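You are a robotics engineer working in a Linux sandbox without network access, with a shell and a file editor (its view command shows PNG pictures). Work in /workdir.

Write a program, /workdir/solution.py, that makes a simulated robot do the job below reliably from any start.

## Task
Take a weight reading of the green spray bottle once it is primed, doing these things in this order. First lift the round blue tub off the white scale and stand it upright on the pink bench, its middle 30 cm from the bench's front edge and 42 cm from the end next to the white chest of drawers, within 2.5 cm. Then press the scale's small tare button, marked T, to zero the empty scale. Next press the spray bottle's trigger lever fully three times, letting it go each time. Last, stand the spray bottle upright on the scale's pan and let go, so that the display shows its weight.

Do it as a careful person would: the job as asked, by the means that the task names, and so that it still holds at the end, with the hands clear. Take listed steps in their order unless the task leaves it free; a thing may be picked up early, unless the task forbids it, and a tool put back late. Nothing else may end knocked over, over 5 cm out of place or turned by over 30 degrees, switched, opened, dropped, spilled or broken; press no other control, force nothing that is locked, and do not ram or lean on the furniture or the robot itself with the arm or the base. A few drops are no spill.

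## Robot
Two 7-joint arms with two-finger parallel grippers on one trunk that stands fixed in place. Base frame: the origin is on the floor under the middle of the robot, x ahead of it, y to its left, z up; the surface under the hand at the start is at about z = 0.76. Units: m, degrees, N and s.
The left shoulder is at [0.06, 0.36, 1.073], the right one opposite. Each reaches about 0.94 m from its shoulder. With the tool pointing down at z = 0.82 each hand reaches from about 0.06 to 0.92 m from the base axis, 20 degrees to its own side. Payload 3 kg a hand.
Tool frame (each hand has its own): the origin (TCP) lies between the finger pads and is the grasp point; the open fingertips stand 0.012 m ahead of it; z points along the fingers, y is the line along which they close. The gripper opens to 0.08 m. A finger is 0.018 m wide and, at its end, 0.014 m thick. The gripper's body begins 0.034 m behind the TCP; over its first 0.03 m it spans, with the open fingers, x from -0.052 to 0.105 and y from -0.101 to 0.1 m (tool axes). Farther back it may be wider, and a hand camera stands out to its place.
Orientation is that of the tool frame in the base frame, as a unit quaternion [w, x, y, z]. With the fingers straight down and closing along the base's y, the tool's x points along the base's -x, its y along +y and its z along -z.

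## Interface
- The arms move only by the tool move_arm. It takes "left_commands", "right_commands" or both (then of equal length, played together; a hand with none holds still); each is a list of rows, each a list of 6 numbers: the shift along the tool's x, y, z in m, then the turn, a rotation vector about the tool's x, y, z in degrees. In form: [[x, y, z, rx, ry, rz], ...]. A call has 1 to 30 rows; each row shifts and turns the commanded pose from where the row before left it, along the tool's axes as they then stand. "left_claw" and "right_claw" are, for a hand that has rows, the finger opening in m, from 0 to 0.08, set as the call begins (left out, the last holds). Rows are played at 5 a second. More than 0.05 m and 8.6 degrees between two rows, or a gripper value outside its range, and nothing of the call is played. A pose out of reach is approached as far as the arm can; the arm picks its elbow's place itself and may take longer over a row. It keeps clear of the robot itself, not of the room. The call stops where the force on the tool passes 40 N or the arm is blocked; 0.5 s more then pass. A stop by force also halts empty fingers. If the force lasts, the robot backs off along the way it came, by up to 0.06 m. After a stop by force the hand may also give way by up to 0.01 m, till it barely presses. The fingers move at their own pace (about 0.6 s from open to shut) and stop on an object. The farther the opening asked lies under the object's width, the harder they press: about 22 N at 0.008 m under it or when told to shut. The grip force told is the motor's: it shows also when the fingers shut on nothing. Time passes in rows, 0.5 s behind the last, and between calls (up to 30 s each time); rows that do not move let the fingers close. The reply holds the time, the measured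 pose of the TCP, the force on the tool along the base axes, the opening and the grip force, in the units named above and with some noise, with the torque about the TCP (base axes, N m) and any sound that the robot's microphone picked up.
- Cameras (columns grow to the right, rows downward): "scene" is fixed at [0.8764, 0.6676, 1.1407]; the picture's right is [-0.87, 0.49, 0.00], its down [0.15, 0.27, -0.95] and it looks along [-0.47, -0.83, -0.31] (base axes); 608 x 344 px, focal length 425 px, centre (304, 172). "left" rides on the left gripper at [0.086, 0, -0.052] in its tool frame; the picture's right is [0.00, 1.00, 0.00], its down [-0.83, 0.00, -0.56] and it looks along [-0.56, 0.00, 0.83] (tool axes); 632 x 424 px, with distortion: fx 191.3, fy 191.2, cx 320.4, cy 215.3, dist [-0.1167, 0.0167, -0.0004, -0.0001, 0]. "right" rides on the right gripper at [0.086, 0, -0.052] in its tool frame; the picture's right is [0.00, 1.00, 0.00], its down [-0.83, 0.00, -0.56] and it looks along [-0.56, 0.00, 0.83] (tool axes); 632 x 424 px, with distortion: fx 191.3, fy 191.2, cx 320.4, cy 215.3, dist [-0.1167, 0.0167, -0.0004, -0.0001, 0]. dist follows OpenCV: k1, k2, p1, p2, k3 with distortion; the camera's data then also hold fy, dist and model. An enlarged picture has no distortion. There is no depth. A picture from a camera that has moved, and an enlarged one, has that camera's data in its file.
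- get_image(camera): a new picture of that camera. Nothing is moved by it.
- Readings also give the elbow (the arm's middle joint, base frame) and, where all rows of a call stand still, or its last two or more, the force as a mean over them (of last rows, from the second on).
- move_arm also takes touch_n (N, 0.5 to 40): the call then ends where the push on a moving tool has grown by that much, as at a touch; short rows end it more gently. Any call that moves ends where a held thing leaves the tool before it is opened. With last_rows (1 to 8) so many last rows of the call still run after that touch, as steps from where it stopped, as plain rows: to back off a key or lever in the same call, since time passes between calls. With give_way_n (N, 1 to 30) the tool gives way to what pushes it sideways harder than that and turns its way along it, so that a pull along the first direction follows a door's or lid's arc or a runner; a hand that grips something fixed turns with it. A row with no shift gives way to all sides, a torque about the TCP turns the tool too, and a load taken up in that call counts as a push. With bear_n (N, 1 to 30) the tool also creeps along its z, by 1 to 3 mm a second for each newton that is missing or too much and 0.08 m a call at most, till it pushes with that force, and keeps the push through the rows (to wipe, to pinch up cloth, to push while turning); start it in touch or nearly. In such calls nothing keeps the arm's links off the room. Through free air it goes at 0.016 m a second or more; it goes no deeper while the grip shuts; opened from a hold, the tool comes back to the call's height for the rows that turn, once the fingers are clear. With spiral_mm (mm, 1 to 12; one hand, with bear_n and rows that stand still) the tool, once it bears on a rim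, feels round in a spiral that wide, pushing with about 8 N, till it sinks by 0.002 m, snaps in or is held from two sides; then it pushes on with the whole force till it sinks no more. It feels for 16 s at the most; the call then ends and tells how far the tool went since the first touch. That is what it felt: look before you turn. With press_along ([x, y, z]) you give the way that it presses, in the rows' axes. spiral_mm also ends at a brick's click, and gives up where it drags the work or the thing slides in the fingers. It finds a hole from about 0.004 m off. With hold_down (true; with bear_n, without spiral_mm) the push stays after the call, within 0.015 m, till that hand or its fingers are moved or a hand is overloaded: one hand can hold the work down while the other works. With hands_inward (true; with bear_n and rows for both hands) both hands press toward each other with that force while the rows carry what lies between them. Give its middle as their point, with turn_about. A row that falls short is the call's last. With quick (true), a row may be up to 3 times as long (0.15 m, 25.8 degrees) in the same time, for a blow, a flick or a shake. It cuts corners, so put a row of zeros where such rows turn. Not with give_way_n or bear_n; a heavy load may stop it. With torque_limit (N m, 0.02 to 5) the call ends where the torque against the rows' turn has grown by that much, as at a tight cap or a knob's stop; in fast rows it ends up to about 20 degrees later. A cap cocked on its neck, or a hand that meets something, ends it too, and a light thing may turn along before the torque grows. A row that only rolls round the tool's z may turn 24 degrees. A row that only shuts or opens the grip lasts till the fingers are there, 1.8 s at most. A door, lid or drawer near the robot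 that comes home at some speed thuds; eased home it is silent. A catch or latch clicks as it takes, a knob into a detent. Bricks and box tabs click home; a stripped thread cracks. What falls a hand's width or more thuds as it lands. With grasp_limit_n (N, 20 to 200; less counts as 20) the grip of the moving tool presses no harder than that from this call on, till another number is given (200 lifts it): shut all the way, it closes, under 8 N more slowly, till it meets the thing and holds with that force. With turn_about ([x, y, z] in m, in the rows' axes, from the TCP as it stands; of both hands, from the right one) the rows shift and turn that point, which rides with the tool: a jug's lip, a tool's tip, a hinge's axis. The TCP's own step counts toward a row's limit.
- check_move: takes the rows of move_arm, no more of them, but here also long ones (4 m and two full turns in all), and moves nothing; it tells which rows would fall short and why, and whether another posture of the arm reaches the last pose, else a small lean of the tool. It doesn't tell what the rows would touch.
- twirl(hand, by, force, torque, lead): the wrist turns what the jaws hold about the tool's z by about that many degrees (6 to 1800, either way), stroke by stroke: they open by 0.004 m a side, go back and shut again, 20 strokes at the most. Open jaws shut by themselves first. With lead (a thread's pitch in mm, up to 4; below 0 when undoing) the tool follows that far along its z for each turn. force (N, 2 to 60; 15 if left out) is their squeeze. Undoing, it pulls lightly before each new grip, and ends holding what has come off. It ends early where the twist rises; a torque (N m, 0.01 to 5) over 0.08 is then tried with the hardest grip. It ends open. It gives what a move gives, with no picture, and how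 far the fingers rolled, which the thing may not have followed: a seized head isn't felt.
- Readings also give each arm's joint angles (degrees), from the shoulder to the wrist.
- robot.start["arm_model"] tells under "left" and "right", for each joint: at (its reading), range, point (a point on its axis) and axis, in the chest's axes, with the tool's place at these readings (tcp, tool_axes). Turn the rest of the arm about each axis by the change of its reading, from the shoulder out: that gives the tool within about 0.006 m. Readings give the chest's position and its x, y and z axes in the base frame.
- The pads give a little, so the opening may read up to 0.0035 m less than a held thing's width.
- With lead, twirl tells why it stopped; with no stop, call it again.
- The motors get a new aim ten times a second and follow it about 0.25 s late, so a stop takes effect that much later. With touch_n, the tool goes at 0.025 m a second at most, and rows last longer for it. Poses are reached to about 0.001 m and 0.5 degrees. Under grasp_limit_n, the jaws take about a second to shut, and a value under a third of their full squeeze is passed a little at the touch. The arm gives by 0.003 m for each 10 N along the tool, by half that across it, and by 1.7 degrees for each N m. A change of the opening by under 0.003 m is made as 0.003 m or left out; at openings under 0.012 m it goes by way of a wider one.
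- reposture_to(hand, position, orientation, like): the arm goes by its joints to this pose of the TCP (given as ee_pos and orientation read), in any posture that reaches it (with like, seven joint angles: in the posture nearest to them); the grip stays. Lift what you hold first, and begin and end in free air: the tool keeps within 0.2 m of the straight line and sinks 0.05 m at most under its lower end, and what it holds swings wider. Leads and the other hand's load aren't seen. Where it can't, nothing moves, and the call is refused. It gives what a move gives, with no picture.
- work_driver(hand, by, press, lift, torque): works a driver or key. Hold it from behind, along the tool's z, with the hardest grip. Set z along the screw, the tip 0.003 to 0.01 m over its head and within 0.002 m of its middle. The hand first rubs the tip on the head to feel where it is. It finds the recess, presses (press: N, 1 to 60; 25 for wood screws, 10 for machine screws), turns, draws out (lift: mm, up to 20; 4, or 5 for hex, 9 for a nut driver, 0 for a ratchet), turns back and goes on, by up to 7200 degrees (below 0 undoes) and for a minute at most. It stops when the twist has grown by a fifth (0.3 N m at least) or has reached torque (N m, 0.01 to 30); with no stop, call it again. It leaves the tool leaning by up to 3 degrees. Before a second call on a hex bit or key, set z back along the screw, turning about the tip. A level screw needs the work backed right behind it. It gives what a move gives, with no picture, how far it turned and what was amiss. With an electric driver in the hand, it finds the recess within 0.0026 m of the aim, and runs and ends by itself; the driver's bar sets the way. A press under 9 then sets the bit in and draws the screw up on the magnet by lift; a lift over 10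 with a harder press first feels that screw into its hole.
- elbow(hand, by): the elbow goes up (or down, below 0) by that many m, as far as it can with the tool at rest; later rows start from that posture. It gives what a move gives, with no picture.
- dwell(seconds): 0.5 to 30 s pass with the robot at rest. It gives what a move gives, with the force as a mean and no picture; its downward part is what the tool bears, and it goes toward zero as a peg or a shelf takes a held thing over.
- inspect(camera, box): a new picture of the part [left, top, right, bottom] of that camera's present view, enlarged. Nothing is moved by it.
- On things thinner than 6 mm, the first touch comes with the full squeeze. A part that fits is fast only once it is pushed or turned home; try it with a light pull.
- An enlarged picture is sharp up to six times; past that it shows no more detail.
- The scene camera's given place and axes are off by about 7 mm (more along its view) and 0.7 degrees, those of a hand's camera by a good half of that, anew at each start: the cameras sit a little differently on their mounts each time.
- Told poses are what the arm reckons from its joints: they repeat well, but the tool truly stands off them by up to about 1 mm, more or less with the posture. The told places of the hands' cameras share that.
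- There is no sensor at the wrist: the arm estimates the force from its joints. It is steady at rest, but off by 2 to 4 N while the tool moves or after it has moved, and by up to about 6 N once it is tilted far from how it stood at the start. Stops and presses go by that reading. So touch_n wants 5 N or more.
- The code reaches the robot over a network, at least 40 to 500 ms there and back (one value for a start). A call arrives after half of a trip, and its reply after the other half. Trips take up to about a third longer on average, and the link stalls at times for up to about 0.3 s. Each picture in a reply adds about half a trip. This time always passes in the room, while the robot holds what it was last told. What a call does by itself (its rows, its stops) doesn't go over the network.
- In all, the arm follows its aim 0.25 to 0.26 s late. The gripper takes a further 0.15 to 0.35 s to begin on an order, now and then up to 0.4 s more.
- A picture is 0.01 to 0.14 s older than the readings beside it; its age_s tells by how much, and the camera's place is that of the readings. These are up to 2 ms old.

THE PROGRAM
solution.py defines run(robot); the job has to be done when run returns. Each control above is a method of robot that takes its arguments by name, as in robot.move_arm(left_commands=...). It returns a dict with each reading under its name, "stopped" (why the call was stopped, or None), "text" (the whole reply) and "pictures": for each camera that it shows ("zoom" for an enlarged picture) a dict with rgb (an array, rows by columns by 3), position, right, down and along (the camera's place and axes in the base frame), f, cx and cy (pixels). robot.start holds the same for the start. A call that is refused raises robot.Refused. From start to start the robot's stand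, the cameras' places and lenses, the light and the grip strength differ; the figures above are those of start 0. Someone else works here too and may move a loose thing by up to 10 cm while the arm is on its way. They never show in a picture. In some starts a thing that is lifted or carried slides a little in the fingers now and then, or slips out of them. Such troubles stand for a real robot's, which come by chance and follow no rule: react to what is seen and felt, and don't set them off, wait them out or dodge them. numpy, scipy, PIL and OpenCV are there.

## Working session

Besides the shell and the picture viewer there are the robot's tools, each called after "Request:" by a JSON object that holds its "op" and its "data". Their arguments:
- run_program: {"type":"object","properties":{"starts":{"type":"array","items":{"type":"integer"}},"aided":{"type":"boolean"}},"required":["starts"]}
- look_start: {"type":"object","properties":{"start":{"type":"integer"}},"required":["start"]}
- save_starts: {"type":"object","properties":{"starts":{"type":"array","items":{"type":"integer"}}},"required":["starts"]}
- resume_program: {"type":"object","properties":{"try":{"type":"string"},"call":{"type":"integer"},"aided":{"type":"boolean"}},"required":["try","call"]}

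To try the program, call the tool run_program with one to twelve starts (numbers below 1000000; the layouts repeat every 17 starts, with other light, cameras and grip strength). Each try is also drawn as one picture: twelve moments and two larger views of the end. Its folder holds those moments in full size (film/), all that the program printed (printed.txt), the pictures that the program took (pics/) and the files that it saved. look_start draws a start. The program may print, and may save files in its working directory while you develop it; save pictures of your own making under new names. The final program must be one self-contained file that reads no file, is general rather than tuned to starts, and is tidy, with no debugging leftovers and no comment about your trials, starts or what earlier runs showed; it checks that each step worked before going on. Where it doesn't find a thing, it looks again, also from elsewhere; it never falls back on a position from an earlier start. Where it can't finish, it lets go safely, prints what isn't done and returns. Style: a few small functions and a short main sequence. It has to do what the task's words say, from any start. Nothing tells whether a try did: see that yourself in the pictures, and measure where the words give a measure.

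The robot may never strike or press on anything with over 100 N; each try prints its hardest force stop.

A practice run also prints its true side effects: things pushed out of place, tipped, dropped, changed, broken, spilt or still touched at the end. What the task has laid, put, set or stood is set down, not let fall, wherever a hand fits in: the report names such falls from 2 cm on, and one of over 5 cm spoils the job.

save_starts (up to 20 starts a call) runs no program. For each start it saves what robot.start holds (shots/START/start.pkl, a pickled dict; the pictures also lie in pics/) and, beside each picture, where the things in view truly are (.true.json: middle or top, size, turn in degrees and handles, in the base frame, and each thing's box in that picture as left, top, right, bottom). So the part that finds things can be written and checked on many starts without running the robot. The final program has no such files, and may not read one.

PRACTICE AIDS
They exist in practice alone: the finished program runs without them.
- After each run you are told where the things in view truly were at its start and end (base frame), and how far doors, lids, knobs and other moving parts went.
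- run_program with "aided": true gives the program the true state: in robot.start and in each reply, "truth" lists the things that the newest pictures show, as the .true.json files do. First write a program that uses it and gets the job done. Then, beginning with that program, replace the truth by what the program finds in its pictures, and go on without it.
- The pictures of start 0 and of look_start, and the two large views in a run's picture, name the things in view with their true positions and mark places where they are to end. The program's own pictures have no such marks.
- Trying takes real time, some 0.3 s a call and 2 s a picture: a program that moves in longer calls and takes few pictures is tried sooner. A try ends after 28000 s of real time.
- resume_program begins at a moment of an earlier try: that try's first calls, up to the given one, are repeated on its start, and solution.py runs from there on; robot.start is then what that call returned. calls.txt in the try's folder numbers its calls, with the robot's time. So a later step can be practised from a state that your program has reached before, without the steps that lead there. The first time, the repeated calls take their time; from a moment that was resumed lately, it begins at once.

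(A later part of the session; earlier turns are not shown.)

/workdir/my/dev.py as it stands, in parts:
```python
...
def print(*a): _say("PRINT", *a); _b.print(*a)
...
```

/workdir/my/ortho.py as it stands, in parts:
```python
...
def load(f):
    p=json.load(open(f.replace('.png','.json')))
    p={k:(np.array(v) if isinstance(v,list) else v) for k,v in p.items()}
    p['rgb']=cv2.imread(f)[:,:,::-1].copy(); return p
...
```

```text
truly, parts that move: kitchen scale tare button slides from 0 (shut) to 2 (open) mm: -0 at the start, -0 to 1.4 on the way, -0 at the end; water spray bottle trigger turns from 0 (shut) to 20 (open) degrees: -0 at the start, -0 to 20 on the way, -0 at the end; olive handbag flap turns from 0 (shut) to 150 (open) degrees: -0 at the start, -0 to -0 on the way, -0 at the end; binder clip lever turns from 0 (shut) to 41 (open) degrees: -0 at the start, -0 to -0 on the way, -0 at the end; desk fan vanes turns from 0 (shut) to 180 (open) degrees: -0 at the start, -0 to -0 on the way, -0 at the end; nude eyeshadow palette lid turns from 0 (shut) to 120 (open) degrees: -0 at the start, -0 to -0 on the way, -0 at the end; desk fan speed dial turns from 0 (shut) to 120 (open) degrees: 0 at the start, 0 to 0 on the way, 0 at the end
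Done.

start 410: the program ran to its end; ended at 189 s after 156 calls; force stops 0; side effects: none; picture: runs/032_start410/film.png
truly, at the start (base frame, m): hair mask tub middle [0.578, 0.16, 0.799], turned 90.0 degrees; packing bench top [0.7, -0.48, 0.76], turned 90.0 degrees; kitchen scale tare button middle [0.474, 0.105, 0.779], slid to -0.0 (shut 0.0, open 0.002); water spray bottle trigger middle [0.52, -0.039, 0.941], turned to -0.0 degrees (shut 0.0, open 20.0); water spray bottle middle [0.52, -0.008, 0.873], turned 90.0 degrees; kitchen scale pan top [0.578, 0.16, 0.778], turned -90.0 degrees; olive handbag flap middle [0.568, -0.22, 0.888], turned to -0.0 degrees (shut 0.0, open 150.0); olive handbag middle [0.59, -0.22, 0.83], turned -90.0 degrees; ink pad middle [0.755, -0.14, 0.768], turned -90.0 degrees; hand cream pot lid middle [0.695, -0.35, 0.796], turned -90.0 degrees; hair mask tub lid middle [0.578, 0.16, 0.817], turned 90.0 degrees; hand cream pot middle [0.695, -0.35, 0.779], turned -90.0 degrees; rubber stamp middle [0.75, -0.005, 0.799], turned -90.0 degrees; nail polish bottle cap middle [0.775, -0.384, 0.797], turned -90.0 degrees; index card middle [0.65, -0.01, 0.76], turned -180.0 degrees; kitchen scale middle [0.56, 0.16, 0.769], turned -90.0 degrees
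truly, at the end (base frame, m): hair mask tub middle [0.48, -0.151, 0.781], turned 90.0 degrees; packing bench top [0.7, -0.48, 0.76], turned 90.0 degrees; kitchen scale tare button middle [0.474, 0.105, 0.779], slid to -0.0 (shut 0.0, open 0.002); water spray bottle trigger middle [0.576, 0.117, 0.958], turned to -0.0 degrees (shut 0.0, open 20.0); water spray bottle middle [0.578, 0.147, 0.89], turned 86.0 degrees; kitchen scale pan top [0.578, 0.16, 0.778], turned -90.0 degrees; nude eyeshadow palette lid middle [0.56, -0.54, 0.771], turned to -0.0 degrees (shut 0.0, open 120.0); nude eyeshadow palette middle [0.56, -0.54, 0.764], turned -98.0 degrees; highlighter box middle [0.54, -0.43, 0.764], turned -48.0 degrees; olive handbag flap middle [0.568, -0.22, 0.888], turned to -0.0 degrees (shut 0.0, open 150.0); desk fan vanes middle [0.829, 0.13, 1.025], turned to -0.0 degrees (shut 0.0, open 180.0); binder clip lever middle [0.624, -0.431, 0.768], turned to -0.0 degrees (shut 0.0, open 41.0); thin bangle middle [0.595, -0.645, 0.762], turned 120.0 degrees; kitchen scale middle [0.56, 0.16, 0.769], turned -90.0 degrees; makeup brush middle [0.47, -0.79, 0.776], turned 94.0 degrees; index card middle [0.515, -0.01, 0.76], turned 180.0 degrees
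truly, parts that move: kitchen scale tare button slides from 0 (shut) to 2 (open) mm: -0 at the start, -0 to 1.5 on the way, -0 at the end; water spray bottle trigger turns from 0 (shut) to 20 (open) degrees: -0 at the start, -0 to 20 on the way, -0 at the end; olive handbag flap turns from 0 (shut) to 150 (open) degrees: -0 at the start, -0 to -0 on the way, -0 at the end; nude eyeshadow palette lid turns from 0 (shut) to 120 (open) degrees: -0 at the start, -0 to -0 on the way, -0 at the end; desk fan vanes turns from 0 (shut) to 180 (open) degrees: -0 at the start, -0 to -0 on the way, -0 at the end; binder clip lever turns from 0 (shut) to 41 (open) degrees: -0 at the start, -0 to -0 on the way, -0 at the end; desk fan speed dial turns from 0 (shut) to 120 (open) degrees: 0 at the start, 0 to 0 on the way, 0 at the end
move_tub: the tub is not where it was
Done.

start 411: the program ran to its end; ended at 257 s after 186 calls; force stops 0; side effects: none; picture: runs/032_start411/film.png
truly, at the start (base frame, m): hair mask tub middle [0.628, 0.21, 0.799], turned 90.0 degrees; packing bench top [0.75, -0.43, 0.76], turned 90.0 degrees; kitchen scale tare button middle [0.524, 0.155, 0.779], slid to -0.0 (shut 0.0, open 0.002); water spray bottle trigger middle [0.57, 0.011, 0.941], turned to -0.0 degrees (shut 0.0, open 20.0); water spray bottle middle [0.57, 0.042, 0.873], turned 90.0 degrees; kitchen scale pan top [0.628, 0.21, 0.778], turned -90.0 degrees; olive handbag flap middle [0.618, -0.17, 0.888], turned to -0.0 degrees (shut 0.0, open 150.0); olive handbag middle [0.64, -0.17, 0.83], turned -90.0 degrees; hair mask tub lid middle [0.628, 0.21, 0.817], turned 90.0 degrees; kitchen scale middle [0.61, 0.21, 0.769], turned -90.0 degrees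; hand cream pot lid middle [0.745, -0.3, 0.796], turned -90.0 degrees; index card middle [0.565, 0.04, 0.76], turned -180.0 degrees; ink pad middle [0.805, -0.09, 0.768], turned -90.0 degrees; nail polish bottle cap middle [0.825, -0.334, 0.797], turned -90.0 degrees; binder clip lever middle [0.674, -0.381, 0.768], turned to -0.0 degrees (shut 0.0, open 41.0); highlighter box middle [0.59, -0.38, 0.764], turned -48.0 degrees
truly, at the end (base frame, m): hair mask tub middle [0.529, -0.1, 0.781], turned 93.0 degrees; packing bench top [0.75, -0.43, 0.76], turned 90.0 degrees; kitchen scale tare button middle [0.524, 0.155, 0.779], slid to -0.0 (shut 0.0, open 0.002); water spray bottle trigger middle [0.632, 0.17, 0.958], turned to -0.0 degrees (shut 0.0, open 20.0); water spray bottle middle [0.633, 0.2, 0.89], turned 88.0 degrees; kitchen scale pan top [0.628, 0.21, 0.778], turned -90.0 degrees; nude eyeshadow palette lid middle [0.61, -0.49, 0.771], turned to -0.0 degrees (shut 0.0, open 120.0); nude eyeshadow palette middle [0.61, -0.49, 0.764], turned -98.0 degrees; makeup brush middle [0.52, -0.74, 0.776], turned 94.0 degrees; highlighter box middle [0.59, -0.38, 0.764], turned -48.0 degrees; hair mask tub lid middle [0.529, -0.1, 0.799], turned 93.0 degrees; olive handbag flap middle [0.618, -0.17, 0.888], turned to -0.0 degrees (shut 0.0, open 150.0); makeup brush middle [0.585, -0.74, 0.776], turned 87.0 degrees; thin bangle middle [0.645, -0.595, 0.762], turned 120.0 degrees; index card middle [0.564, 0.041, 0.76], turned 178.0 degrees; kitchen scale middle [0.61, 0.21, 0.769], turned -90.0 degrees
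truly, parts that move: kitchen scale tare button slides from 0 (shut) to 2 (open) mm: -0 at the start, -0 to 1.7 on the way, -0 at the end; water spray bottle trigger turns from 0 (shut) to 20 (open) degrees: -0 at the start, -0 to 20 on the way, -0 at the end; olive handbag flap turns from 0 (shut) to 150 (open) degrees: -0 at the start, -0 to -0 on the way, -0 at the end; binder clip lever turns from 0 (shut) to 41 (open) degrees: -0 at the start, -0 to -0 on the way, -0 at the end; nude eyeshadow palette lid turns from 0 (shut) to 120 (open) degrees: -0 at the start, -0 to -0 on the way, -0 at the end; desk fan vanes turns from 0 (shut) to 180 (open) degrees: -0 at the start, -0 to -0 on the way, -0 at the end; desk fan speed dial turns from 0 (shut) to 120 (open) degrees: 0 at the start, 0 to 0 on the way, 0 at the end
move_tub: the tub is not where it was
move_tub: the tub slid in the fingers
Done.
```

```bash
cd /workdir/runs && python3 - <<'E'
import glob, json, cv2, numpy as np
A,B,C=(.628,.21),(.628,.11),(.578,.16)
pans=dict(zip(range(400,412),[A,B,C,B,C,B,C,C,A,B,C,A]))
tubs=dict(zip(range(400,412),[(.528,-.099),(.529,-.196),(.481,-.149),(.522,-.199),(.476,-.148),(.527,-.198),(.477,-.153),(.478,-.148),(.526,-.095),(.528,-.199),(.48,-.151),(.529,-.1)]))
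goal={A:(.53,-.10),B:(.53,-.20),C:(.48,-.15)}
print({s:round(100*float(np.hypot(*np.subtract(tubs[s],goal[pans[s]]))),2) for s in pans})
ims=[]
for s,pan in pans.items():
    f=sorted(glob.glob(f'032_start{s}/pics/*_left.png'))[-1]; j=json.load(open(f[:-4]+'.json'))
    q=np.array([j['right'],j['down'],j['along']])@(np.array([pan[0]-0.06,pan[1],0.778])-j['position'])
    c=cv2.getRectSubPix(cv2.imread(f),(100,100),(j['cx']+j['f']*q[0]/q[2], j['cy']+j['f']*q[1]/q[2]))
    c=cv2.resize(cv2.rotate(c,cv2.ROTATE_90_COUNTERCLOCKWISE),(300,300),interpolation=cv2.INTER_CUBIC)
    cv2.putText(c,str(s),(3,20),0,0.7,(0,255,255),2); ims.append(c)
cv2.imwrite('/tmp/ends2.png',np.vstack([np.hstack(ims[i:i+4]) for i in range(0,12,4)]))
# for each retry: the last two low pictures before the hand goes back up, other than the tub's final placing
rows=[]
for d in ['031_start201','031_start209','032_start402','032_start405','032_start410','032_start411']:
    fs=sorted(glob.glob(d+'/pics/*_left.png')); P=[json.load(open(f[:-4]+'.json'))['position'] for f in fs]
    for i in range(1,len(fs)-1):
        if P[i][2]<0.85 and P[i+1][2]>1.15 and P[i-1][2]<0.85:
            pair=[]
            for k in (i-1,i):
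                im=cv2.imread(fs[k])[150:400,160:480].copy()
                cv2.putText(im,d[-3:]+' '+fs[k].split('/')[-1][:3]+' '+str(np.round(P[k],2)),(3,14),0,0.45,(0,255,255),1); pair.append(im)
            rows.append(np.hstack(pair))
while len(rows)%2: rows.append(np.zeros_like(rows[0]))
cv2.imwrite('/tmp/slides.png',np.vstack([np.hstack(rows[i:i+2]) for i in range(0,len(rows),2)]))
E
cd /workdir && cmp solution.py my/sol.py && cmp solution.py runs/032_start411/solution.py && echo same
```

```text
{400: 0.22, 401: 0.41, 402: 0.14, 403: 0.81, 404: 0.45, 405: 0.36, 406: 0.42, 407: 0.28, 408: 0.64, 409: 0.22, 410: 0.1, 411: 0.1}
same
```

View /tmp/ends2.png

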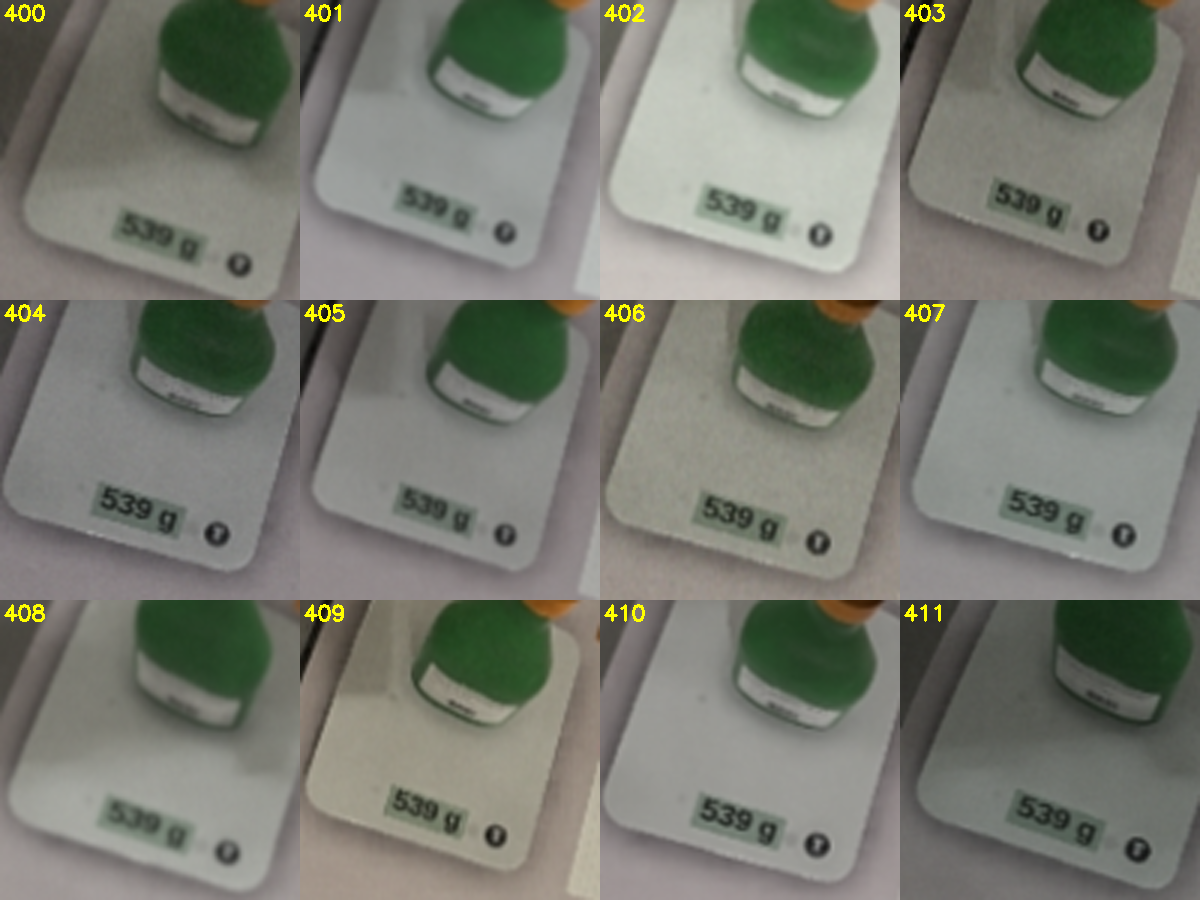

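View /tmp/slides.png

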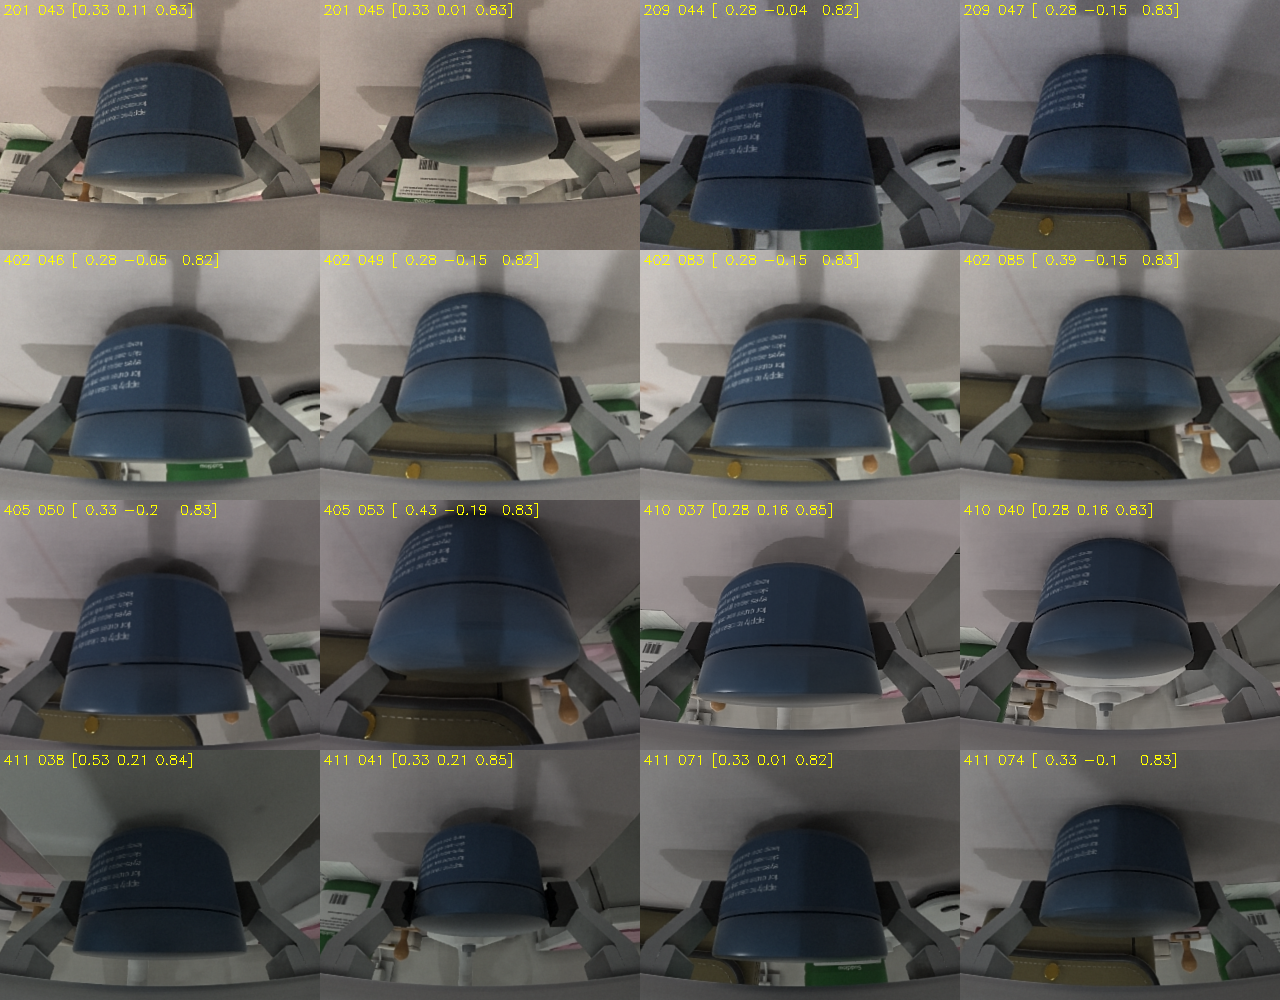

